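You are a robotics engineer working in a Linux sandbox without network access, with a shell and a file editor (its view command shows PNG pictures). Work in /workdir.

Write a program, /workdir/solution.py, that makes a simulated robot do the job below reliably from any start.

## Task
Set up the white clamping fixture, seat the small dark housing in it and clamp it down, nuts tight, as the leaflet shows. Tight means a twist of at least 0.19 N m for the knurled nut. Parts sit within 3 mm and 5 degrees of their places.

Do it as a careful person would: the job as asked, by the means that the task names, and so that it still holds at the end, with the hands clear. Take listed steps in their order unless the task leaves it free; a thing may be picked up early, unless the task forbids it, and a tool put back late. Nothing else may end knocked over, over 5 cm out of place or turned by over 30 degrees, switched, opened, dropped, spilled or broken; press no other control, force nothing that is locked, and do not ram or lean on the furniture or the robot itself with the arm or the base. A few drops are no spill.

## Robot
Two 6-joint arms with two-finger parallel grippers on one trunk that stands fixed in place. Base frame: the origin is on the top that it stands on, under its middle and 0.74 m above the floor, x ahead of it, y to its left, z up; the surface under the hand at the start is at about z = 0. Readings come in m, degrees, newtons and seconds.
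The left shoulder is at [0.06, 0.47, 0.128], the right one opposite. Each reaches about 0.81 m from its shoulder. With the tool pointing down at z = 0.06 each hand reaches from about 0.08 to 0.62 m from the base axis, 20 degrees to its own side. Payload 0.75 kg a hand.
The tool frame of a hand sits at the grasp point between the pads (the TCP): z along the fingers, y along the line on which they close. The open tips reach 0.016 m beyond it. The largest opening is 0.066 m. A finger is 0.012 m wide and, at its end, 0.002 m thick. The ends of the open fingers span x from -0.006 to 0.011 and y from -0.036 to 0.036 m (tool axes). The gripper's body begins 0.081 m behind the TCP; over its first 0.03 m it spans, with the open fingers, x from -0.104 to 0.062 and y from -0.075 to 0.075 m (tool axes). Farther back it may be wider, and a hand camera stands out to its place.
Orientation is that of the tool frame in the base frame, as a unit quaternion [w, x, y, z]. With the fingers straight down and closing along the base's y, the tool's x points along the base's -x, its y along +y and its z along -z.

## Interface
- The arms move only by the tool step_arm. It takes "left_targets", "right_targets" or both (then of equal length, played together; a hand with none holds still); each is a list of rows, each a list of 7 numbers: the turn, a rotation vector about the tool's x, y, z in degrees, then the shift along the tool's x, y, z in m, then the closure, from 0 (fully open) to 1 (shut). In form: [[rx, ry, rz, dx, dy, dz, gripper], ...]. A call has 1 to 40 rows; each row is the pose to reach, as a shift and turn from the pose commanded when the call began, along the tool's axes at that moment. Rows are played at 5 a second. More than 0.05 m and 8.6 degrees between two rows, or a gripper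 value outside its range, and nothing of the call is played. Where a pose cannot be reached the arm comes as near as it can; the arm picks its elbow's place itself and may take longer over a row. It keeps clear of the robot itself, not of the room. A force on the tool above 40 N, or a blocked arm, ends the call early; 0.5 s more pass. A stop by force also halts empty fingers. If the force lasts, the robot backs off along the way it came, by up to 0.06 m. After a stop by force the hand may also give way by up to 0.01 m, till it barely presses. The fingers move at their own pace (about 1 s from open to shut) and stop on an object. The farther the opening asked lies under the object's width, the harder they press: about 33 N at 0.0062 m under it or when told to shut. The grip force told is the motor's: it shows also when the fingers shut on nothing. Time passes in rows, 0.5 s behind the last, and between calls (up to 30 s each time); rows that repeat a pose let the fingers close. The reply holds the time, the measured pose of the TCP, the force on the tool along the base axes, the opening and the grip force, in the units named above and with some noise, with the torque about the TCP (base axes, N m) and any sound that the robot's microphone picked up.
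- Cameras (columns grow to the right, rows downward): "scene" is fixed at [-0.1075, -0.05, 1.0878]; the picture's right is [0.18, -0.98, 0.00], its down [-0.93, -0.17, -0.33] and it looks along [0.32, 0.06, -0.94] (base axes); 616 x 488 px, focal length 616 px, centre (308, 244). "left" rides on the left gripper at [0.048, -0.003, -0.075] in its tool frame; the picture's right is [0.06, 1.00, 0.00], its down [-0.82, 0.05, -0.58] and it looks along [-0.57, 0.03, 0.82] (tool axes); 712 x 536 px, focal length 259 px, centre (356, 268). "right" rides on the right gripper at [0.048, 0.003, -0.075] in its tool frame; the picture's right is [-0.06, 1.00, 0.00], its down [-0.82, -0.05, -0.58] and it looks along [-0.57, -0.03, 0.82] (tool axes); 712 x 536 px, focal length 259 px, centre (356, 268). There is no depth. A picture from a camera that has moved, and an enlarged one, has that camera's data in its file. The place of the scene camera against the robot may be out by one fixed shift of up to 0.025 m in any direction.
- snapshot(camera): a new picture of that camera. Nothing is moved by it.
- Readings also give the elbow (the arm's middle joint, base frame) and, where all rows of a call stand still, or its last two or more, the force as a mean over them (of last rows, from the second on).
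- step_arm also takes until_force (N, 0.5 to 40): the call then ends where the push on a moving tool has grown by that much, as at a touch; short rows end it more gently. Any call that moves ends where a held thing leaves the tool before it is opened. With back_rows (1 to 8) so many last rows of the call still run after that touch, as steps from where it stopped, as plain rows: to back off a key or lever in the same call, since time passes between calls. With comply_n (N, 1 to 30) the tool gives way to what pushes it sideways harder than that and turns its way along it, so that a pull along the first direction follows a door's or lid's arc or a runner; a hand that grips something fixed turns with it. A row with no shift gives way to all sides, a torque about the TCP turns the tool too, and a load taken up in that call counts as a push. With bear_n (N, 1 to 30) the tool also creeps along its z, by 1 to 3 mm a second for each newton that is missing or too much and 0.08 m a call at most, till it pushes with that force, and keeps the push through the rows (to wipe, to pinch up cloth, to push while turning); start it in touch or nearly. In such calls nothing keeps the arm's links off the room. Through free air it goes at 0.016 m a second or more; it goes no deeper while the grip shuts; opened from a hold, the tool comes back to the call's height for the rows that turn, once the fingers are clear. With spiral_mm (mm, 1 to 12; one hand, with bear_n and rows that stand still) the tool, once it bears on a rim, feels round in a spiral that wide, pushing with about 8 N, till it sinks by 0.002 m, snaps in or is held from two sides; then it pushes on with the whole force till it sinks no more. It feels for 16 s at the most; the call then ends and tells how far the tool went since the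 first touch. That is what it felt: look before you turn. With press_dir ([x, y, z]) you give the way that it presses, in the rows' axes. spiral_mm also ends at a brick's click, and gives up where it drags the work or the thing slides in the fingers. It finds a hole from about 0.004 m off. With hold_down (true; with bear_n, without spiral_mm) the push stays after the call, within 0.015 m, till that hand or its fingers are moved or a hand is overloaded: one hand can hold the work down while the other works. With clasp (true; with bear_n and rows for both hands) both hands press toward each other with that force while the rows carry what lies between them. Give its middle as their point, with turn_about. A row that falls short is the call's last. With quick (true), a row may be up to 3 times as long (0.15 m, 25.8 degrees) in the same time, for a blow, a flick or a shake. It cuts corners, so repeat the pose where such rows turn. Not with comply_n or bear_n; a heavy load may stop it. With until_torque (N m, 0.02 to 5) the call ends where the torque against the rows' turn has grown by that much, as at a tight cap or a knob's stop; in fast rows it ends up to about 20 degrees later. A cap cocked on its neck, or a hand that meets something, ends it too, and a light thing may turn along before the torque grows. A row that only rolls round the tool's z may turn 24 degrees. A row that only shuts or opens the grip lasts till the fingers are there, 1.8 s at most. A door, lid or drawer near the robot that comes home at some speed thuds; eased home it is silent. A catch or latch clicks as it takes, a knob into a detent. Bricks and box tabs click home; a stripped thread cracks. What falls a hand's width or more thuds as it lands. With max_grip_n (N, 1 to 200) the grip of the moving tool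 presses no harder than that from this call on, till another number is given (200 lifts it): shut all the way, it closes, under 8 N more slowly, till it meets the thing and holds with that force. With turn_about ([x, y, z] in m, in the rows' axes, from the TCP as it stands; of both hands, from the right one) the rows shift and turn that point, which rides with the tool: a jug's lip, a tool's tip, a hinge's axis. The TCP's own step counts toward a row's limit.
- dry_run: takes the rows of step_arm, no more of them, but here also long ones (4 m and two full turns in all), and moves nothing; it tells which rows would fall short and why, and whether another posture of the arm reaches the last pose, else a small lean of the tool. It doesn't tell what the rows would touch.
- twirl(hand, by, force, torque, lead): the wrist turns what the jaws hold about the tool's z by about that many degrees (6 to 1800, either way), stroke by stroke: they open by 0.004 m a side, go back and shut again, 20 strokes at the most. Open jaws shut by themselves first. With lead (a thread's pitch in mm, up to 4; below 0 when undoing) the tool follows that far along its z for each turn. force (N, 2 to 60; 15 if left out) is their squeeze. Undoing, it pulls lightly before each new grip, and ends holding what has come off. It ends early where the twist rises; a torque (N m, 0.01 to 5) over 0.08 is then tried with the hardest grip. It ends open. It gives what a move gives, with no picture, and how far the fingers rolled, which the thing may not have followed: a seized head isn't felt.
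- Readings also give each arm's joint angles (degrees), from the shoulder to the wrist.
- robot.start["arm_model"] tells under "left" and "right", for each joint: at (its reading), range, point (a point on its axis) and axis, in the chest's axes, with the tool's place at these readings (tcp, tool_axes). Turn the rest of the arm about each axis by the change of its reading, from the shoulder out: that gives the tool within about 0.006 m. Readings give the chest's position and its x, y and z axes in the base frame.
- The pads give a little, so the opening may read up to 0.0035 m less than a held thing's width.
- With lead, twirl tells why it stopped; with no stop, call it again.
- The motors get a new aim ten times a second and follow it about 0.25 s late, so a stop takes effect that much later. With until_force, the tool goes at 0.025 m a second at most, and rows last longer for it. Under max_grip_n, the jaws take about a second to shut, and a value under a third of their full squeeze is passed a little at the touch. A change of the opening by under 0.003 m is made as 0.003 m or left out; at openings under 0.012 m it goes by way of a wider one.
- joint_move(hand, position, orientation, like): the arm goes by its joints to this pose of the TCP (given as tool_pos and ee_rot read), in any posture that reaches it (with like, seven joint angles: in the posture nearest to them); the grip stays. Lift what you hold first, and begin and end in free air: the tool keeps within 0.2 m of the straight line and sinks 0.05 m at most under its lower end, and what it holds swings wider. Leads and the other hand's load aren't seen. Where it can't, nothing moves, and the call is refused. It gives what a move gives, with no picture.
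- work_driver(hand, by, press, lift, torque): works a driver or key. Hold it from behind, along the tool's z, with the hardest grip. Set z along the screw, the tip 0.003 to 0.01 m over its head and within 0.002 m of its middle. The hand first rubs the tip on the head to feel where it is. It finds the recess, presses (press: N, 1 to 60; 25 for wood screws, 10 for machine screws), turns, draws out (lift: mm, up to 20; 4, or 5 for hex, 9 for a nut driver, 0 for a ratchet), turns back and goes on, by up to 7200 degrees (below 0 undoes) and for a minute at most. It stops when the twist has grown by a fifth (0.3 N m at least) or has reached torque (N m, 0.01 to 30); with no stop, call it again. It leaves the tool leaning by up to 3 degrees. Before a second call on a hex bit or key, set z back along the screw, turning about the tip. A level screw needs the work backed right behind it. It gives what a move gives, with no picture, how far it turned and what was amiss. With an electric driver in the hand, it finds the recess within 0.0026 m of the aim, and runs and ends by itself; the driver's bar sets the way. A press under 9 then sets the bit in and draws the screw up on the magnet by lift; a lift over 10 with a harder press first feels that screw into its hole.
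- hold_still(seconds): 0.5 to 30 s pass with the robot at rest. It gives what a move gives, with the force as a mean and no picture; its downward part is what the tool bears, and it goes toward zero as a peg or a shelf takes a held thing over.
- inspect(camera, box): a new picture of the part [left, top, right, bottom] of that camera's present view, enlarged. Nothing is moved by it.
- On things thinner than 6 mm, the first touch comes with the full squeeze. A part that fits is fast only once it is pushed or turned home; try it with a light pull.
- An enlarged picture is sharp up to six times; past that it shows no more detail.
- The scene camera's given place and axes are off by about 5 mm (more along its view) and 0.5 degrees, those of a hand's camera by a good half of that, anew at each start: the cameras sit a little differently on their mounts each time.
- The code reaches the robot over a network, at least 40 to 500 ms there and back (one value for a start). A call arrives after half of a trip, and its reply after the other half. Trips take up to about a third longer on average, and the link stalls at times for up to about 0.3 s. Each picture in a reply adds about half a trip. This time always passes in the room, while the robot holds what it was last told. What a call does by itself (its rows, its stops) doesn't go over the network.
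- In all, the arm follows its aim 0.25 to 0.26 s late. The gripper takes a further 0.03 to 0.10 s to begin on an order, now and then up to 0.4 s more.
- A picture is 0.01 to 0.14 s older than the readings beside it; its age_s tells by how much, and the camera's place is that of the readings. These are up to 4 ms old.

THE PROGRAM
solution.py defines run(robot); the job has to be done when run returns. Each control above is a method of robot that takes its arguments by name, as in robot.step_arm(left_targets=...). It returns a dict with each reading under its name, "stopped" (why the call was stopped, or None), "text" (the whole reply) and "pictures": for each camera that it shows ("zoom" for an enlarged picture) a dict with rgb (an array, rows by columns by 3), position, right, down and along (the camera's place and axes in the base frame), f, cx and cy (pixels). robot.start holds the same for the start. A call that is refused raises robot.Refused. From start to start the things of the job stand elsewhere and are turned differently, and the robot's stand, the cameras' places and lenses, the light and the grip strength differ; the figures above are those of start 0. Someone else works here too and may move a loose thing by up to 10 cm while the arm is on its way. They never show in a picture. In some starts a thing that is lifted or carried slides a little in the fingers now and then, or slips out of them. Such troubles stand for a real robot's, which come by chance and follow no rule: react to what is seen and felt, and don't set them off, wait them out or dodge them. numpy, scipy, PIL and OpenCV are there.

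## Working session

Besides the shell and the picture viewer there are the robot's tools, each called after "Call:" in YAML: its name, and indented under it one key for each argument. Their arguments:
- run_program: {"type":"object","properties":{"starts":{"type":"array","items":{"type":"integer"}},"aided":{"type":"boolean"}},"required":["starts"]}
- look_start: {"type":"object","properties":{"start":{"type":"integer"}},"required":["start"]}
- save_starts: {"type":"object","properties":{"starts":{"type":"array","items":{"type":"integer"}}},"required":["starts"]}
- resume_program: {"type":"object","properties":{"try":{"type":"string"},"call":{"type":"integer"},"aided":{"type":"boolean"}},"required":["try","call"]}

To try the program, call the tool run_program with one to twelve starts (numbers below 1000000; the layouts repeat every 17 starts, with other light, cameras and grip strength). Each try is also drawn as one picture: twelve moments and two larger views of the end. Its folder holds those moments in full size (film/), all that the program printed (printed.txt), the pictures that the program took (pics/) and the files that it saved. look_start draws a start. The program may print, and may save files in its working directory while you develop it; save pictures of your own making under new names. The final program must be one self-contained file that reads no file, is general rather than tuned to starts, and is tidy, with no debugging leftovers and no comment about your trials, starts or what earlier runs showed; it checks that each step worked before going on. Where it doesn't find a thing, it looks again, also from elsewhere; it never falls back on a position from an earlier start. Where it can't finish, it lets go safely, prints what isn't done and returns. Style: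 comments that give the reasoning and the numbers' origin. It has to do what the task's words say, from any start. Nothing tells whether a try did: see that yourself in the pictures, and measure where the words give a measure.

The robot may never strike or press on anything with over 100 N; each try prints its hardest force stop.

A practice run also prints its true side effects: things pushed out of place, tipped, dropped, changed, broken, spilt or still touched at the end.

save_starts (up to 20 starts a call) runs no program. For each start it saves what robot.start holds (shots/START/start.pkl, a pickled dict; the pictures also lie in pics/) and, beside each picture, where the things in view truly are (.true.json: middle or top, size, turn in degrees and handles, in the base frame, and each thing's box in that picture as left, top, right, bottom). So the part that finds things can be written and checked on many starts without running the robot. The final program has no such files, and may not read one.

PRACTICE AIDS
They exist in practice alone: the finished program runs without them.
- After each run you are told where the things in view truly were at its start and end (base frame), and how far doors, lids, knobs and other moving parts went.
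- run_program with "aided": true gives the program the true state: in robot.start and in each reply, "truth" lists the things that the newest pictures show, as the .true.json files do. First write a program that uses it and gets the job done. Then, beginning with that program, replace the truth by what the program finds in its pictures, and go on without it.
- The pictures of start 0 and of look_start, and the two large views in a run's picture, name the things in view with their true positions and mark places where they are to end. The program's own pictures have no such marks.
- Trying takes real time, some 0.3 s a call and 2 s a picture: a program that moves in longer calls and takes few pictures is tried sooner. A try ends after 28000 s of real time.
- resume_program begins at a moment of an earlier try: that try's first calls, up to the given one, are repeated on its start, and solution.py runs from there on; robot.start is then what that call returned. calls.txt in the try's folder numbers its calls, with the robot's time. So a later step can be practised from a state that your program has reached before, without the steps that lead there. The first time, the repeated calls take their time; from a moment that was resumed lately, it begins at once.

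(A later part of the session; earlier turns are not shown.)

Call:
run_program:
  starts: [34,36,37,38,39,40,41,42,44,45,47,50]
  aided: true

```text
start 34: the program ran to its end; ended at 1690 s after 817 calls; force stops 0; side effects: none; picture: runs/027_start34/film.png
truly, at the start (base frame, m): locating cup middle [0.271, 0.327, 0.015], turned 95.0 degrees; nose pad middle [0.4, 0.095, 0.024], turned -90.0 degrees; small axle housing middle [0.309, -0.322, 0.068], turned 0.0 degrees; brass packing piece middle [0.189, -0.07, 0.003], turned -98.0 degrees; vee saddle middle [0.077, 0.241, 0.012], turned 179.0 degrees; clamp bar middle [0.449, -0.327, 0.006], turned 39.0 degrees; brass packing piece middle [0.273, 0.108, 0.008], turned -107.0 degrees; vee saddle middle [0.184, 0.217, 0.012], turned 9.0 degrees; clamp bar middle [0.122, -0.141, 0.006], turned -57.0 degrees; thick washer middle [0.066, -0.043, 0.003], turned -148.0 degrees; thick washer middle [0.167, 0.138, 0.003], turned -97.0 degrees; thick washer middle [0.226, -0.017, 0.003], turned -70.0 degrees; thick washer middle [0.129, 0.008, 0.003], turned -179.0 degrees; knurled nut middle [0.409, -0.057, 0.01], turned 175.0 degrees; knurled nut middle [0.08, 0.026, 0.01], turned -115.0 degrees; knurled nut middle [0.176, -0.374, 0.01], turned -140.0 degrees
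truly, at the end (base frame, m): locating cup middle [0.312, -0.169, 0.026], turned -176.0 degrees; nose pad middle [0.312, -0.169, 0.025], turned 23.0 degrees; small axle housing middle [0.32, -0.163, 0.087], turned -89.0 degrees; brass packing piece middle [0.32, -0.083, 0.092], turned -90.0 degrees; vee saddle middle [0.321, -0.239, 0.107], turned 90.0 degrees; clamp bar middle [0.32, -0.083, 0.149], turned 90.0 degrees; brass packing piece middle [0.32, -0.239, 0.092], turned 89.0 degrees; vee saddle middle [0.319, -0.083, 0.107], turned 90.0 degrees; clamp bar middle [0.32, -0.239, 0.15], turned -91.0 degrees; thick washer middle [0.291, -0.239, 0.158], turned -86.0 degrees; thick washer middle [0.291, -0.082, 0.158], turned -129.0 degrees; thick washer middle [0.349, -0.083, 0.158], turned -68.0 degrees; thick washer middle [0.349, -0.24, 0.159], turned -100.0 degrees; knurled nut middle [0.349, -0.239, 0.171], turned -104.0 degrees; knurled nut middle [0.291, -0.239, 0.17], turned 164.0 degrees; knurled nut middle [0.291, -0.083, 0.17], turned -167.0 degrees

start 36: the program ran to its end; ended at 1680 s after 895 calls; force stops 0; side effects: none; picture: runs/027_start36/film.png
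truly, at the start (base frame, m): locating cup middle [0.206, -0.048, 0.015], turned -134.0 degrees; nose pad middle [0.45, 0.095, 0.024], turned -90.0 degrees; small axle housing middle [0.359, -0.322, 0.068], turned 0.0 degrees; brass packing piece middle [0.374, 0.005, 0.007], turned -80.0 degrees; vee saddle middle [0.1, 0.056, 0.012], turned -26.0 degrees; clamp bar middle [0.171, -0.312, 0.006], turned -151.0 degrees; brass packing piece middle [0.372, 0.083, 0.01], turned -91.0 degrees; vee saddle middle [0.346, 0.195, 0.012], turned 172.0 degrees; clamp bar middle [0.246, -0.437, 0.006], turned -25.0 degrees; thick washer middle [0.486, 0.168, 0.003], turned 76.0 degrees; thick washer middle [0.086, -0.017, 0.003], turned -130.0 degrees; thick washer middle [0.231, -0.288, 0.003], turned -65.0 degrees; thick washer middle [0.154, 0.13, 0.003], turned 19.0 degrees; knurled nut middle [0.229, 0.201, 0.01], turned -18.0 degrees; knurled nut middle [0.257, -0.119, 0.01], turned 177.0 degrees; knurled nut middle [0.272, 0.124, 0.01], turned -98.0 degrees
truly, at the end (base frame, m): locating cup middle [0.362, -0.17, 0.026], turned -44.0 degrees; nose pad middle [0.361, -0.169, 0.025], turned -45.0 degrees; small axle housing middle [0.37, -0.164, 0.087], turned -90.0 degrees; brass packing piece middle [0.37, -0.083, 0.092], turned 90.0 degrees; vee saddle middle [0.37, -0.239, 0.107], turned -90.0 degrees; clamp bar middle [0.37, -0.083, 0.149], turned -91.0 degrees; brass packing piece middle [0.37, -0.239, 0.092], turned -90.0 degrees; vee saddle middle [0.37, -0.083, 0.107], turned 90.0 degrees; clamp bar middle [0.37, -0.239, 0.15], turned 89.0 degrees; thick washer middle [0.341, -0.083, 0.158], turned 34.0 degrees; thick washer middle [0.341, -0.24, 0.158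], turned -129.0 degrees; thick washer middle [0.399, -0.24, 0.159], turned 49.0 degrees; knurled nut middle [0.341, -0.239, 0.17], turned 64.0 degrees; knurled nut middle [0.341, -0.083, 0.17], turned 78.0 degrees; knurled nut middle [0.399, -0.239, 0.171], turned 5.0 degrees; knurled nut middle [0.399, -0.083, 0.17], turned -149.0 degrees
[463] Trying again: the thick washer slipped out of the hand (stopped in row 12 (right hand): the held thing left the tool; the commanded pose is now the measured one).
[643] Trying again: the knurled nut slipped out of the hand (stopped in row 6 (left hand): the held thing left the tool; the commanded pose is now the measured one).
[665] Trying again: the knurled nut slipped out of the hand (stopped in row 7 (left hand): the held thing left the tool; the commanded pose is now the measured one).

start 37: the program ran to its end; ended at 1761 s after 891 calls; force stops 0; side effects: none; picture: runs/027_start37/film.png
truly, at the start (base frame, m): locating cup middle [0.174, 0.196, 0.015], turned 34.0 degrees; nose pad middle [0.45, 0.195, 0.024], turned -90.0 degrees; small axle housing middle [0.374, -0.298, 0.06], turned -33.0 degrees; brass packing piece middle [0.342, 0.136, 0.011], turned -75.0 degrees; vee saddle middle [0.23, -0.028, 0.012], turned -122.0 degrees; clamp bar middle [0.172, 0.095, 0.006], turned 141.0 degrees; brass packing piece middle [0.325, 0.226, 0.003], turned -68.0 degrees; vee saddle middle [0.111, 0.291, 0.012], turned 19.0 degrees; clamp bar middle [0.245, -0.11, 0.006], turned -98.0 degrees; thick washer middle [0.376, 0.282, 0.003], turned 111.0 degrees; thick washer middle [0.499, 0.297, 0.003], turned -152.0 degrees; thick washer middle [0.387, 0.077, 0.003], turned 4.0 degrees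; thick washer middle [0.429, 0.307, 0.003], turned -132.0 degrees; knurled nut middle [0.229, -0.204, 0.01], turned 18.0 degrees; knurled nut middle [0.179, -0.18, 0.01], turned 179.0 degrees; knurled nut middle [0.212, -0.316, 0.01], turned 67.0 degrees
truly, at the end (base frame, m): locating cup middle [0.362, -0.07, 0.026], turned -115.0 degrees; small axle housing middle [0.37, -0.063, 0.087], turned -90.0 degrees; brass packing piece middle [0.37, 0.017, 0.092], turned -90.0 degrees; vee saddle middle [0.37, 0.017, 0.107], turned 90.0 degrees; clamp bar middle [0.37, 0.017, 0.149], turned -91.0 degrees; brass packing piece middle [0.371, -0.139, 0.092], turned -90.0 degrees; vee saddle middle [0.371, -0.139, 0.107], turned -90.0 degrees; clamp bar middle [0.37, -0.139, 0.15], turned -91.0 degrees; thick washer middle [0.399, 0.016, 0.158], turned -84.0 degrees; thick washer middle [0.399, -0.14, 0.159], turned 139.0 degrees; thick washer middle [0.341, -0.139, 0.158], turned -24.0 degrees; thick washer middle [0.341, 0.017, 0.158], turned -171.0 degrees; knurled nut middle [0.341, 0.017, 0.17], turned -45.0 degrees; knurled nut middle [0.399, 0.017, 0.17], turned 106.0 degrees; knurled nut middle [0.399, -0.139, 0.171], turned -154.0 degrees; knurled nut middle [0.341, -0.139, 0.17], turned -9.0 degrees
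[316] Trying again: the thick washer has turned in the fingers.

start 38: the program ran to its end; ended at 1909 s after 960 calls; force stops 0; side effects: none; picture: runs/027_start38/film.png
truly, at the start (base frame, m): locating cup middle [0.243, -0.055, 0.015], turned 127.0 degrees; nose pad middle [0.45, 0.145, 0.024], turned -90.0 degrees; small axle housing middle [0.359, -0.272, 0.068], turned 0.0 degrees; brass packing piece middle [0.352, 0.095, 0.011], turned -89.0 degrees; vee saddle middle [0.476, -0.153, 0.012], turned 160.0 degrees; clamp bar middle [0.203, -0.198, 0.006], turned 162.0 degrees; brass packing piece middle [0.302, 0.142, 0.008], turned -99.0 degrees; vee saddle middle [0.402, 0.23, 0.012], turned 31.0 degrees; clamp bar middle [0.261, -0.158, 0.006], turned 18.0 degrees; thick washer middle [0.273, 0.031, 0.003], turned 60.0 degrees; thick washer middle [0.402, 0.049, 0.003], turned 29.0 degrees; thick washer middle [0.173, 0.193, 0.003], turned -146.0 degrees; thick washer middle [0.167, 0.011, 0.003], turned -165.0 degrees; knurled nut middle [0.48, -0.004, 0.01], turned -71.0 degrees; knurled nut middle [0.09, 0.079, 0.01], turned 124.0 degrees; knurled nut middle [0.296, 0.197, 0.01], turned -37.0 degrees
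truly, at the end (base frame, m): locating cup middle [0.362, -0.12, 0.026], turned -143.0 degrees; small axle housing middle [0.37, -0.113, 0.087], turned -89.0 degrees; brass packing piece middle [0.37, -0.033, 0.092], turned -90.0 degrees; vee saddle middle [0.369, -0.034, 0.107], turned 90.0 degrees; clamp bar middle [0.37, -0.033, 0.149], turned 89.0 degrees; brass packing piece middle [0.37, -0.189, 0.092], turned 90.0 degrees; vee saddle middle [0.371, -0.189, 0.107], turned -90.0 degrees; clamp bar middle [0.37, -0.189, 0.15], turned 89.0 degrees; thick washer middle [0.399, -0.034, 0.158], turned 97.0 degrees; thick washer middle [0.341, -0.189, 0.158], turned 24.0 degrees; thick washer middle [0.399, -0.19, 0.159], turned -150.0 degrees; thick washer middle [0.34, -0.033, 0.158], turned 155.0 degrees; knurled nut middle [0.399, -0.189, 0.171], turned -13.0 degrees; knurled nut middle [0.341, -0.189, 0.17], turned 27.0 degrees; knurled nut middle [0.341, -0.033, 0.17], turned -127.0 degrees; knurled nut middle [0.399, -0.033, 0.17], turned 127.0 degrees
[480] Trying again: the fingers shut to 20 mm on a nut.
[852] Trying again: the right arm stopped: stopped in row 2 (right hand): the held thing left the tool; the commanded pose is now the measured one.

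start 39: the program ran to its end; ended at 1722 s after 826 calls; force stops 0; side effects: none; picture: runs/027_start39/film.png
truly, at the start (base frame, m): locating cup middle [0.224, 0.228, 0.015], turned -108.0 degrees; nose pad middle [0.45, 0.145, 0.024], turned -90.0 degrees; small axle housing middle [0.359, -0.272, 0.068], turned 0.0 degrees; brass packing piece middle [0.352, 0.077, 0.011], turned -80.0 degrees; vee saddle middle [0.43, 0.245, 0.012], turned -89.0 degrees; clamp bar middle [0.121, -0.285, 0.006], turned -106.0 degrees; brass packing piece middle [0.345, 0.159, 0.007], turned -85.0 degrees; vee saddle middle [0.153, 0.127, 0.012], turned -139.0 degrees; clamp bar middle [0.248, -0.107, 0.006], turned -169.0 degrees; thick washer middle [0.24, 0.054, 0.003], turned 94.0 degrees; thick washer middle [0.313, 0.293, 0.003], turned 9.0 degrees; thick washer middle [0.234, -0.021, 0.003], turned 64.0 degrees; thick washer middle [0.187, 0.34, 0.003], turned 0.0 degrees; knurled nut middle [0.117, -0.175, 0.01], turned 75.0 degrees; knurled nut middle [0.476, -0.181, 0.01], turned 152.0 degrees; knurled nut middle [0.496, -0.088, 0.01], turned 42.0 degrees
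truly, at the end (base frame, m): locating cup middle [0.362, -0.12, 0.026], turned -110.0 degrees; nose pad middle [0.362, -0.12, 0.025], turned -115.0 degrees; small axle housing middle [0.37, -0.113, 0.087], turned -89.0 degrees; brass packing piece middle [0.37, -0.034, 0.092], turned -90.0 degrees; vee saddle middle [0.369, -0.033, 0.107], turned 90.0 degrees; clamp bar middle [0.37, -0.033, 0.149], turned 90.0 degrees; brass packing piece middle [0.37, -0.189, 0.092], turned 90.0 degrees; vee saddle middle [0.37, -0.189, 0.107], turned -90.0 degrees; clamp bar middle [0.37, -0.189, 0.15], turned 89.0 degrees; thick washer middle [0.341, -0.033, 0.158], turned 80.0 degrees; thick washer middle [0.341, -0.189, 0.158], turned 6.0 degrees; thick washer middle [0.399, -0.034, 0.158], turned -165.0 degrees; knurled nut middle [0.341, -0.189, 0.17], turned -15.0 degrees; knurled nut middle [0.399, -0.189, 0.171], turned -83.0 degrees; knurled nut middle [0.341, -0.033, 0.17], turned -70.0 degrees; knurled nut middle [0.399, -0.033, 0.17], turned -13.0 degrees

start 40: the program ran to its end; ended at 1718 s after 765 calls; force stops 3, the hardest at 40 N; side effects: none; picture: runs/027_start40/film.png
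truly, at the start (base frame, m): locating cup middle [0.264, 0.277, 0.015], turned 113.0 degrees; nose pad middle [0.4, 0.145, 0.024], turned -90.0 degrees; small axle housing middle [0.309, -0.272, 0.068], turned 0.0 degrees; brass packing piece middle [0.286, 0.052, 0.003], turned -89.0 degrees; vee saddle middle [0.167, 0.117, 0.012], turned 11.0 degrees; clamp bar middle [0.084, -0.327, 0.006], turned 124.0 degrees; brass packing piece middle [0.303, 0.099, 0.011], turned -97.0 degrees; vee saddle middle [0.366, 0.249, 0.012], turned 97.0 degrees; clamp bar middle [0.112, -0.157, 0.006], turned -77.0 degrees; thick washer middle [0.091, 0.226, 0.003], turned -164.0 degrees; thick washer middle [0.212, -0.04, 0.003], turned -83.0 degrees; thick washer middle [0.202, 0.046, 0.003], turned -125.0 degrees; thick washer middle [0.029, 0.118, 0.003], turned 77.0 degrees; knurled nut middle [0.174, -0.278, 0.01], turned 45.0 degrees; knurled nut middle [0.237, 0.168, 0.01], turned -100.0 degrees; knurled nut middle [0.146, -0.034, 0.01], turned 163.0 degrees
truly, at the end (base frame, m): locating cup middle [0.312, -0.12, 0.026], turned -83.0 degrees; nose pad middle [0.312, -0.12, 0.026], turned 69.0 degrees; small axle housing middle [0.332, -0.319, 0.047], turned 0.0 degrees; brass packing piece middle [0.321, -0.189, 0.092], turned -90.0 degrees; vee saddle middle [0.321, -0.189, 0.107], turned 90.0 degrees; clamp bar middle [0.084, -0.327, 0.006], turned 124.0 degrees; vee saddle middle [0.32, -0.033, 0.107], turned -90.0 degrees; clamp bar middle [0.112, -0.157, 0.006], turned -77.0 degrees; thick washer middle [0.091, 0.226, 0.003], turned -164.0 degrees; thick washer middle [0.212, -0.04, 0.003], turned -83.0 degrees; thick washer middle [0.202, 0.046, 0.003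], turned -125.0 degrees; thick washer middle [0.029, 0.118, 0.003], turned 77.0 degrees; knurled nut middle [0.174, -0.278, 0.01], turned 45.0 degrees; knurled nut middle [0.237, 0.168, 0.01], turned -100.0 degrees; knurled nut middle [0.146, -0.034, 0.01], turned 163.0 degrees; knurled nut middle [0.448, -0.038, 0.01], turned -172.0 degrees
[109] Trying again: the left arm stopped: stopped in row 3 (left hand): the force on the tool passed its limit at 40 N (the readings are from after the stop); the commanded pose is now the measured one.
[112] Trying again: the left arm stopped: stopped in row 3 (left hand): the force on the tool passed its limit at 40 N (the readings are from after the stop); the commanded pose is now the measured one.
[327] Trying again: the housing slipped out of the hand (stopped in row 6 (right hand): the held thing left the tool; the commanded pose is now the measured one).
[378] Trying again: no way to bring a housing to its place.
[442] Trying again: no way to bring a housing to its place.
[506] Trying again: no way to bring a housing to its place.
[570] Trying again: no way to bring a housing to its place.
[634] Trying again: no way to bring a housing to its place.
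[698] Trying again: no way to bring a housing to its place.
[762] Giving up: no way to bring a housing to its place. Not done: put on a housing; put on a clamp bar (2 times); put on a thick washer (4 times); put on a knurled nut (4 times); tighten the nuts; take the hands away.

start 41: the program ran to its end; ended at 2656 s after 1222 calls; force stops 0; side effects: none; picture: runs/027_start41/film.png
truly, at the start (base frame, m): locating cup middle [0.482, 0.022, 0.015], turned -147.0 degrees; nose pad middle [0.45, 0.195, 0.024], turned -90.0 degrees; small axle housing middle [0.359, -0.222, 0.068], turned 0.0 degrees; brass packing piece middle [0.372, 0.144, 0.01], turned -85.0 degrees; vee saddle middle [0.195, 0.128, 0.012], turned -164.0 degrees; clamp bar middle [0.197, -0.354, 0.006], turned 88.0 degrees; brass packing piece middle [0.277, 0.207, 0.003], turned -69.0 degrees; vee saddle middle [0.229, 0.329, 0.012], turned -142.0 degrees; clamp bar middle [0.179, -0.249, 0.006], turned -81.0 degrees; thick washer middle [0.416, 0.271, 0.003], turned -176.0 degrees; thick washer middle [0.285, 0.095, 0.003], turned -128.0 degrees; thick washer middle [0.239, -0.055, 0.003], turned -90.0 degrees; thick washer middle [0.135, 0.215, 0.003], turned -30.0 degrees; knurled nut middle [0.48, -0.072, 0.01], turned -136.0 degrees; knurled nut middle [0.497, -0.219, 0.01], turned 105.0 degrees; knurled nut middle [0.177, -0.16, 0.01], turned 43.0 degrees
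truly, at the end (base frame, m): locating cup middle [0.362, -0.07, 0.026], turned -101.0 degrees; small axle housing middle [0.369, -0.063, 0.087], turned -90.0 degrees; brass packing piece middle [0.37, 0.017, 0.092], turned -90.0 degrees; vee saddle middle [0.37, 0.017, 0.107], turned 90.0 degrees; clamp bar middle [0.37, -0.139, 0.15], turned 90.0 degrees; brass packing piece middle [0.37, -0.139, 0.092], turned -90.0 degrees; vee saddle middle [0.37, -0.139, 0.107], turned 90.0 degrees; clamp bar middle [0.37, 0.017, 0.149], turned -90.0 degrees; thick washer middle [0.399, 0.017, 0.157], turned -91.0 degrees; thick washer middle [0.342, 0.017, 0.158], turned -42.0 degrees; thick washer middle [0.399, -0.139, 0.155], turned -132.0 degrees; thick washer middle [0.341, -0.14, 0.163], turned 68.0 degrees; knurled nut middle [0.342, -0.139, 0.175], turned 0.0 degrees; knurled nut middle [0.341, 0.017, 0.17], turned 8.0 degrees; knurled nut middle [0.399, -0.139, 0.168], turned 109.0 degrees; knurled nut middle [0.399, 0.017, 0.169], turned -53.0 degrees
[197] Trying again: the packing piece slipped out of the hand (stopped in row 7 (right hand): the held thing left the tool; the commanded pose is now the measured one).
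[221] Trying again: the packing piece slipped out of the hand (stopped in row 7 (right hand): the held thing left the tool; the commanded pose is now the measured one).
[709] Trying again: the knurled nut slipped out of the hand (stopped in row 6 (right hand): the held thing left the tool; the commanded pose is now the measured one).
[1205] Trying again: the nuts do not get tight.
[1207] Trying again: the nuts do not get tight.
[1209] Trying again: the nuts do not get tight.
[1211] Trying again: the nuts do not get tight.
[1213] Trying again: the nuts do not get tight.
[1215] Trying again: the nuts do not get tight.
[1217] Trying again: the nuts do not get tight.
[1219] Giving up: the nuts do not get tight. Not done: tighten the nuts; take the hands away.

start 42: the program ran to its end; ended at 42 s after 28 calls; force stops 0; side effects: none; picture: runs/027_start42/film.png
truly, at the start (base frame, m): locating cup middle [0.478, -0.053, 0.015], turned -18.0 degrees; nose pad middle [0.45, 0.095, 0.024], turned -90.0 degrees; small axle housing middle [0.359, -0.322, 0.068], turned 0.0 degrees; brass packing piece middle [0.227, 0.014, 0.003], turned -83.0 degrees; vee saddle middle [0.389, 0.166, 0.012], turned 81.0 degrees; clamp bar middle [0.22, -0.309, 0.006], turned -168.0 degrees; brass packing piece middle [0.35, 0.002, 0.007], turned -95.0 degrees; vee saddle middle [0.289, 0.35, 0.012], turned 179.0 degrees; clamp bar middle [0.136, -0.168, 0.006], turned 141.0 degrees; thick washer middle [0.259, -0.143, 0.003], turned -168.0 degrees; thick washer middle [0.275, 0.083, 0.003], turned -81.0 degrees; thick washer middle [0.503, -0.146, 0.003], turned -97.0 degrees; thick washer middle [0.29, 0.235, 0.003], turned 41.0 degrees; knurled nut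 middle [0.267, 0.17, 0.01], turned 127.0 degrees; knurled nut middle [0.481, -0.233, 0.01], turned -43.0 degrees; knurled nut middle [0.208, -0.122, 0.01], turned 149.0 degrees
truly, at the end (base frame, m): locating cup middle [0.478, -0.053, 0.015], turned -18.0 degrees; nose pad middle [0.45, 0.095, 0.024], turned -90.0 degrees; small axle housing middle [0.359, -0.322, 0.068], turned 0.0 degrees; brass packing piece middle [0.227, 0.014, 0.003], turned -83.0 degrees; vee saddle middle [0.389, 0.166, 0.012], turned 81.0 degrees; clamp bar middle [0.22, -0.309, 0.006], turned -168.0 degrees; brass packing piece middle [0.35, 0.002, 0.007], turned -95.0 degrees; vee saddle middle [0.289, 0.35, 0.012], turned 179.0 degrees; clamp bar middle [0.136, -0.168, 0.006], turned 141.0 degrees; thick washer middle [0.259, -0.143, 0.003], turned -168.0 degrees; thick washer middle [0.275, 0.083, 0.003], turned -81.0 degrees; thick washer middle [0.503, -0.146, 0.003], turned -97.0 degrees; thick washer middle [0.29, 0.235, 0.003], turned 41.0 degrees; knurled nut middle [0.267, 0.17, 0.01], turned 127.0 degrees; knurled nut middle [0.208, -0.122, 0.01], turned 149.0 degrees; knurled nut middle [0.256, -0.071, 0.01], turned -12.0 degrees
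[7] Trying again: the fixture is not to be seen.
[10] Trying again: the fixture is not to be seen.
[13] Trying again: the fixture is not to be seen.
[16] Trying again: the fixture is not to be seen.
[19] Trying again: the fixture is not to be seen.
[22] Trying again: the fixture is not to be seen.
[25] Trying again: the fixture is not to be seen.
[28] Giving up: the fixture is not to be seen. Not done: find the fixture and the parts; put on a locating cup; put on a nose pad; put on a packing piece (2 times); put on a vee saddle (2 times); make room round the housing; put on a housing; put on a clamp bar (2 times); put on a thick washer (4 times); put on a knurled nut (4 times); tighten the nuts; take the hands away.

start 44: the program ran to its end; ended at 1532 s after 737 calls; force stops 0; side effects: none; picture: runs/027_start44/film.png
truly, at the start (base frame, m): locating cup middle [0.063, -0.165, 0.015], turned -72.0 degrees; nose pad middle [0.45, -0.005, 0.024], turned -90.0 degrees; small axle housing middle [0.359, -0.422, 0.068], turned 0.0 degrees; brass packing piece middle [0.248, -0.055, 0.003], turned -72.0 degrees; vee saddle middle [0.209, -0.159, 0.012], turned -2.0 degrees; clamp bar middle [0.226, -0.527, 0.006], turned -135.0 degrees; brass packing piece middle [0.298, 0.012, 0.003], turned -82.0 degrees; vee saddle middle [0.468, -0.16, 0.012], turned 12.0 degrees; clamp bar middle [0.474, -0.309, 0.006], turned 49.0 degrees; thick washer middle [0.379, 0.067, 0.003], turned 87.0 degrees; thick washer middle [0.218, 0.046, 0.003], turned -20.0 degrees; thick washer middle [0.334, 0.098, 0.003], turned 127.0 degrees; thick washer middle [0.164, -0.282, 0.003], turned 20.0 degrees; knurled nut middle [0.139, 0.055, 0.01], turned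 52.0 degrees; knurled nut middle [0.162, -0.107, 0.01], turned 11.0 degrees; knurled nut middle [0.243, -0.242, 0.01], turned -51.0 degrees
truly, at the end (base frame, m): locating cup middle [0.362, -0.27, 0.026], turned 79.0 degrees; nose pad middle [0.362, -0.27, 0.025], turned -156.0 degrees; small axle housing middle [0.37, -0.264, 0.087], turned -90.0 degrees; brass packing piece middle [0.37, -0.339, 0.092], turned -90.0 degrees; vee saddle middle [0.37, -0.183, 0.107], turned -90.0 degrees; clamp bar middle [0.37, -0.183, 0.149], turned -91.0 degrees; brass packing piece middle [0.37, -0.183, 0.092], turned -90.0 degrees; vee saddle middle [0.37, -0.339, 0.107], turned -90.0 degrees; clamp bar middle [0.37, -0.339, 0.15], turned 89.0 degrees; thick washer middle [0.399, -0.34, 0.159], turned 53.0 degrees; thick washer middle [0.341, -0.183, 0.158], turned -74.0 degrees; thick washer middle [0.341, -0.339, 0.158], turned 94.0 degrees; knurled nut middle [0.341, -0.339, 0.17], turned -83.0 degrees; knurled nut middle [0.399, -0.339, 0.171], turned 111.0 degrees; knurled nut middle [0.341, -0.183, 0.17], turned -132.0 degrees; knurled nut middle [0.399, -0.183, 0.17], turned -18.0 degrees

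start 45: the program ran to its end; ended at 1682 s after 824 calls; force stops 0; side effects: none; picture: runs/027_start45/film.png
truly, at the start (base frame, m): locating cup middle [0.33, 0.33, 0.015], turned 72.0 degrees; nose pad middle [0.45, 0.195, 0.024], turned -90.0 degrees; small axle housing middle [0.409, -0.304, 0.06], turned 8.0 degrees; brass packing piece middle [0.278, 0.119, 0.003], turned -99.0 degrees; vee saddle middle [0.14, 0.037, 0.012], turned 68.0 degrees; clamp bar middle [0.271, -0.344, 0.006], turned -157.0 degrees; brass packing piece middle [0.312, 0.2, 0.007], turned -61.0 degrees; vee saddle middle [0.021, 0.116, 0.012], turned 120.0 degrees; clamp bar middle [0.177, -0.14, 0.006], turned -95.0 degrees; thick washer middle [0.069, 0.048, 0.003], turned 52.0 degrees; thick washer middle [0.067, 0.266, 0.003], turned -17.0 degrees; thick washer middle [0.144, 0.087, 0.003], turned -72.0 degrees; thick washer middle [0.196, -0.085, 0.003], turned 146.0 degrees; knurled nut middle [0.236, -0.229, 0.01], turned 149.0 degrees; knurled nut middle [0.163, -0.295, 0.01], turned 171.0 degrees; knurled nut middle [0.248, 0.053, 0.01], turned 178.0 degrees
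truly, at the end (base frame, m): locating cup middle [0.362, -0.069, 0.026], turned -122.0 degrees; small axle housing middle [0.37, -0.063, 0.087], turned -90.0 degrees; brass packing piece middle [0.37, 0.016, 0.092], turned 90.0 degrees; vee saddle middle [0.37, 0.017, 0.107], turned -90.0 degrees; clamp bar middle [0.37, 0.017, 0.149], turned -91.0 degrees; vee saddle middle [0.37, -0.139, 0.107], turned 90.0 degrees; clamp bar middle [0.37, -0.139, 0.15], turned -90.0 degrees; thick washer middle [0.341, -0.139, 0.158], turned 96.0 degrees; thick washer middle [0.399, -0.14, 0.159], turned 58.0 degrees; thick washer middle [0.399, 0.016, 0.158], turned -21.0 degrees; thick washer middle [0.341, 0.017, 0.158], turned -5.0 degrees; knurled nut middle [0.399, -0.139, 0.171], turned -87.0 degrees; knurled nut middle [0.341, 0.017, 0.17], turned -167.0 degrees; knurled nut middle [0.399, 0.017, 0.17], turned 109.0 degrees; knurled nut middle [0.341, -0.139, 0.17], turned -102.0 degrees; side gear middle [0.26, -0.51, 0.012], turned -90.0 degrees

start 47: the program ran to its end; ended at 1704 s after 851 calls; force stops 0; side effects: none; picture: runs/027_start47/film.png
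truly, at the start (base frame, m): locating cup middle [0.153, 0.169, 0.015], turned -116.0 degrees; nose pad middle [0.45, 0.295, 0.024], turned -90.0 degrees; small axle housing middle [0.367, -0.203, 0.06], turned 11.0 degrees; brass packing piece middle [0.353, 0.22, 0.011], turned -76.0 degrees; vee saddle middle [0.207, 0.432, 0.012], turned -80.0 degrees; clamp bar middle [0.193, -0.164, 0.006], turned 122.0 degrees; brass packing piece middle [0.294, 0.32, 0.003], turned -108.0 degrees; vee saddle middle [0.332, 0.405, 0.012], turned 58.0 degrees; clamp bar middle [0.221, 0.027, 0.006], turned -147.0 degrees; thick washer middle [0.238, 0.161, 0.003], turned -63.0 degrees; thick washer middle [0.067, 0.215, 0.003], turned -99.0 degrees; thick washer middle [0.07, 0.318, 0.003], turned -143.0 degrees; thick washer middle [0.235, 0.113, 0.003], turned 142.0 degrees; knurled nut middle [0.395, 0.322, 0.01], turned -87.0 degrees; knurled nut middle [0.142, 0.077, 0.01], turned -81.0 degrees; knurled nut middle [0.479, 0.098, 0.01], turned -132.0 degrees
truly, at the end (base frame, m): locating cup middle [0.362, 0.031, 0.025], turned -56.0 degrees; nose pad middle [0.362, 0.031, 0.025], turned 177.0 degrees; small axle housing middle [0.37, 0.037, 0.087], turned -90.0 degrees; brass packing piece middle [0.37, -0.039, 0.092], turned -90.0 degrees; vee saddle middle [0.37, -0.039, 0.107], turned -90.0 degrees; clamp bar middle [0.37, -0.039, 0.15], turned 89.0 degrees; vee saddle middle [0.37, 0.117, 0.107], turned 90.0 degrees; clamp bar middle [0.37, 0.117, 0.15], turned -90.0 degrees; thick washer middle [0.399, 0.117, 0.158], turned -95.0 degrees; thick washer middle [0.341, -0.038, 0.158], turned -126.0 degrees; thick washer middle [0.399, -0.039, 0.158], turned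 151.0 degrees; thick washer middle [0.341, 0.118, 0.159], turned 168.0 degrees; knurled nut middle [0.399, 0.117, 0.17], turned 98.0 degrees; knurled nut middle [0.341, 0.117, 0.171], turned -178.0 degrees; knurled nut middle [0.341, -0.039, 0.17], turned 69.0 degrees; knurled nut middle [0.399, -0.039, 0.17], turned -54.0 degrees
[118] Trying again: the packing piece slipped out of the hand (stopped in row 3 (left hand): the held thing left the tool; the commanded pose is now the measured one).
[426] Trying again: the thick washer has turned in the fingers.

start 50: the program ran to its end; ended at 1980 s after 1004 calls; force stops 0; side effects: none; picture: runs/027_start50/film.png
truly, at the start (base frame, m): locating cup middle [0.392, 0.3, 0.015], turned 159.0 degrees; nose pad middle [0.45, 0.195, 0.024], turned -90.0 degrees; small axle housing middle [0.405, -0.322, 0.06], turned -154.0 degrees; brass packing piece middle [0.229, 0.006, 0.003], turned -103.0 degrees; vee saddle middle [0.186, 0.11, 0.012], turned -54.0 degrees; clamp bar middle [0.177, -0.127, 0.006], turned 95.0 degrees; brass packing piece middle [0.321, 0.22, 0.003], turned -93.0 degrees; vee saddle middle [0.129, 0.019, 0.012], turned 165.0 degrees; clamp bar middle [0.135, -0.298, 0.006], turned 4.0 degrees; thick washer middle [0.258, 0.164, 0.003], turned 155.0 degrees; thick washer middle [0.161, 0.31, 0.003], turned 0.0 degrees; thick washer middle [0.217, 0.301, 0.003], turned -86.0 degrees; thick washer middle [0.154, 0.257, 0.003], turned 78.0 degrees; knurled nut middle [0.473, 0.034, 0.01], turned 98.0 degrees; knurled nut middle [0.094, 0.302, 0.01], turned 153.0 degrees; knurled nut middle [0.211, -0.222, 0.01], turned -121.0 degrees
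truly, at the end (base frame, m): locating cup middle [0.362, -0.069, 0.026], turned -35.0 degrees; nose pad middle [0.362, -0.07, 0.025], turned -23.0 degrees; small axle housing middle [0.37, -0.063, 0.087], turned -90.0 degrees; brass packing piece middle [0.37, 0.017, 0.092], turned 90.0 degrees; vee saddle middle [0.37, 0.017, 0.107], turned 90.0 degrees; clamp bar middle [0.37, -0.139, 0.15], turned 89.0 degrees; brass packing piece middle [0.37, -0.14, 0.092], turned -90.0 degrees; vee saddle middle [0.37, -0.14, 0.107], turned 90.0 degrees; clamp bar middle [0.37, 0.017, 0.15], turned 89.0 degrees; thick washer middle [0.399, 0.017, 0.158], turned -52.0 degrees; thick washer middle [0.341, -0.139, 0.158], turned 37.0 degrees; thick washer middle [0.341, 0.017, 0.158], turned 76.0 degrees; knurled nut middle [0.341, -0.139, 0.17], turned -13.0 degrees; knurled nut middle [0.341, 0.017, 0.17], turned 151.0 degrees; knurled nut middle [0.399, -0.139, 0.17], turned -121.0 degrees; knurled nut middle [0.399, 0.017, 0.17], turned 154.0 degrees
[114] Trying again: the fingers shut to 0 mm on the packing piece.
[119] Trying again: the packing piece is not where it was seen.
[322] Trying again: the clamp bar slipped out of the hand (stopped in row 7 (left hand): the held thing left the tool; the commanded pose is now the measured one).
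[445] Trying again: the thick washer has turned in the fingers.
[465] Trying again: the thick washer has turned in the fingers.
[488] Trying again: the thick washer has turned in the fingers.
[508] Trying again: the thick washer has turned in the fingers.
```

```bash
cd /workdir; ls; wc -l src/*; ls -d runs/027* 2>/dev/null | head -20; ls dev | head -150
```

```text
dev
old
pics
runs
shots
solution.py
src
start0
tmp
   156 src/a_geometry.py
   221 src/b_fit.py
   185 src/c_things.py
   308 src/d_arm.py
   103 src/e_room.py
   242 src/f_see.py
   156 src/g_bench.py
   208 src/h_plan.py
   499 src/i_job.py
  2078 total
runs/027_start34
runs/027_start36
runs/027_start37
runs/027_start38
runs/027_start39
runs/027_start40
runs/027_start41
runs/027_start42
runs/027_start44
runs/027_start45
runs/027_start47
runs/027_start50
base0.py
build.sh
bundle.py
cal1.py
cal2.py
closeups.py
dry1.py
e1.py
e2.py
e3.py
e4.py
e40.py
e41.py
e5.py
e6.py
e70.py
e71.py
e72.py
e73.py
e74.py
e75.py
e_tmp.py
ed.py
exp1.py
exp2.py
fing1.py
fing2.py
fing3.py
fing4.py
fit0.py
fixfit.py
geofit.py
geofit2.py
given.py
hand1.py
harness.py
kerr.py
kfit.py
kin0.py
lag.py
lag2.py
lib.py
meas1.py
meas2.py
meas3.py
meas4.py
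meas5.py
p1.py
p2.py
pics.py
ramp.py
servo.py
show.py
stage1.py
t1.py
t10.py
t11.py
t12.py
t13.py
t14.py
t15.py
t16.py
t17.py
t18.py
t19.py
t2.py
t20.py
t21.py
t22.py
t23.py
t24.py
t25.py
t26.py
t27.py
t28.py
t29.py
t3.py
t30.py
t31.py
t32.py
t33.py
t34.py
t4.py
t40.py
t41.py
t42.py
t43.py
t44.py
t45.py
t5.py
t50.py
t51.py
t52.py
t53.py
t54.py
t55.py
t56.py
t57.py
t58.py
t6.py
t60.py
t61.py
t62.py
t63.py
t7.py
t8.py
t9.py
trace.py
util.py
x1.py
x2.py
x20.py
x3.py
x4.py
```

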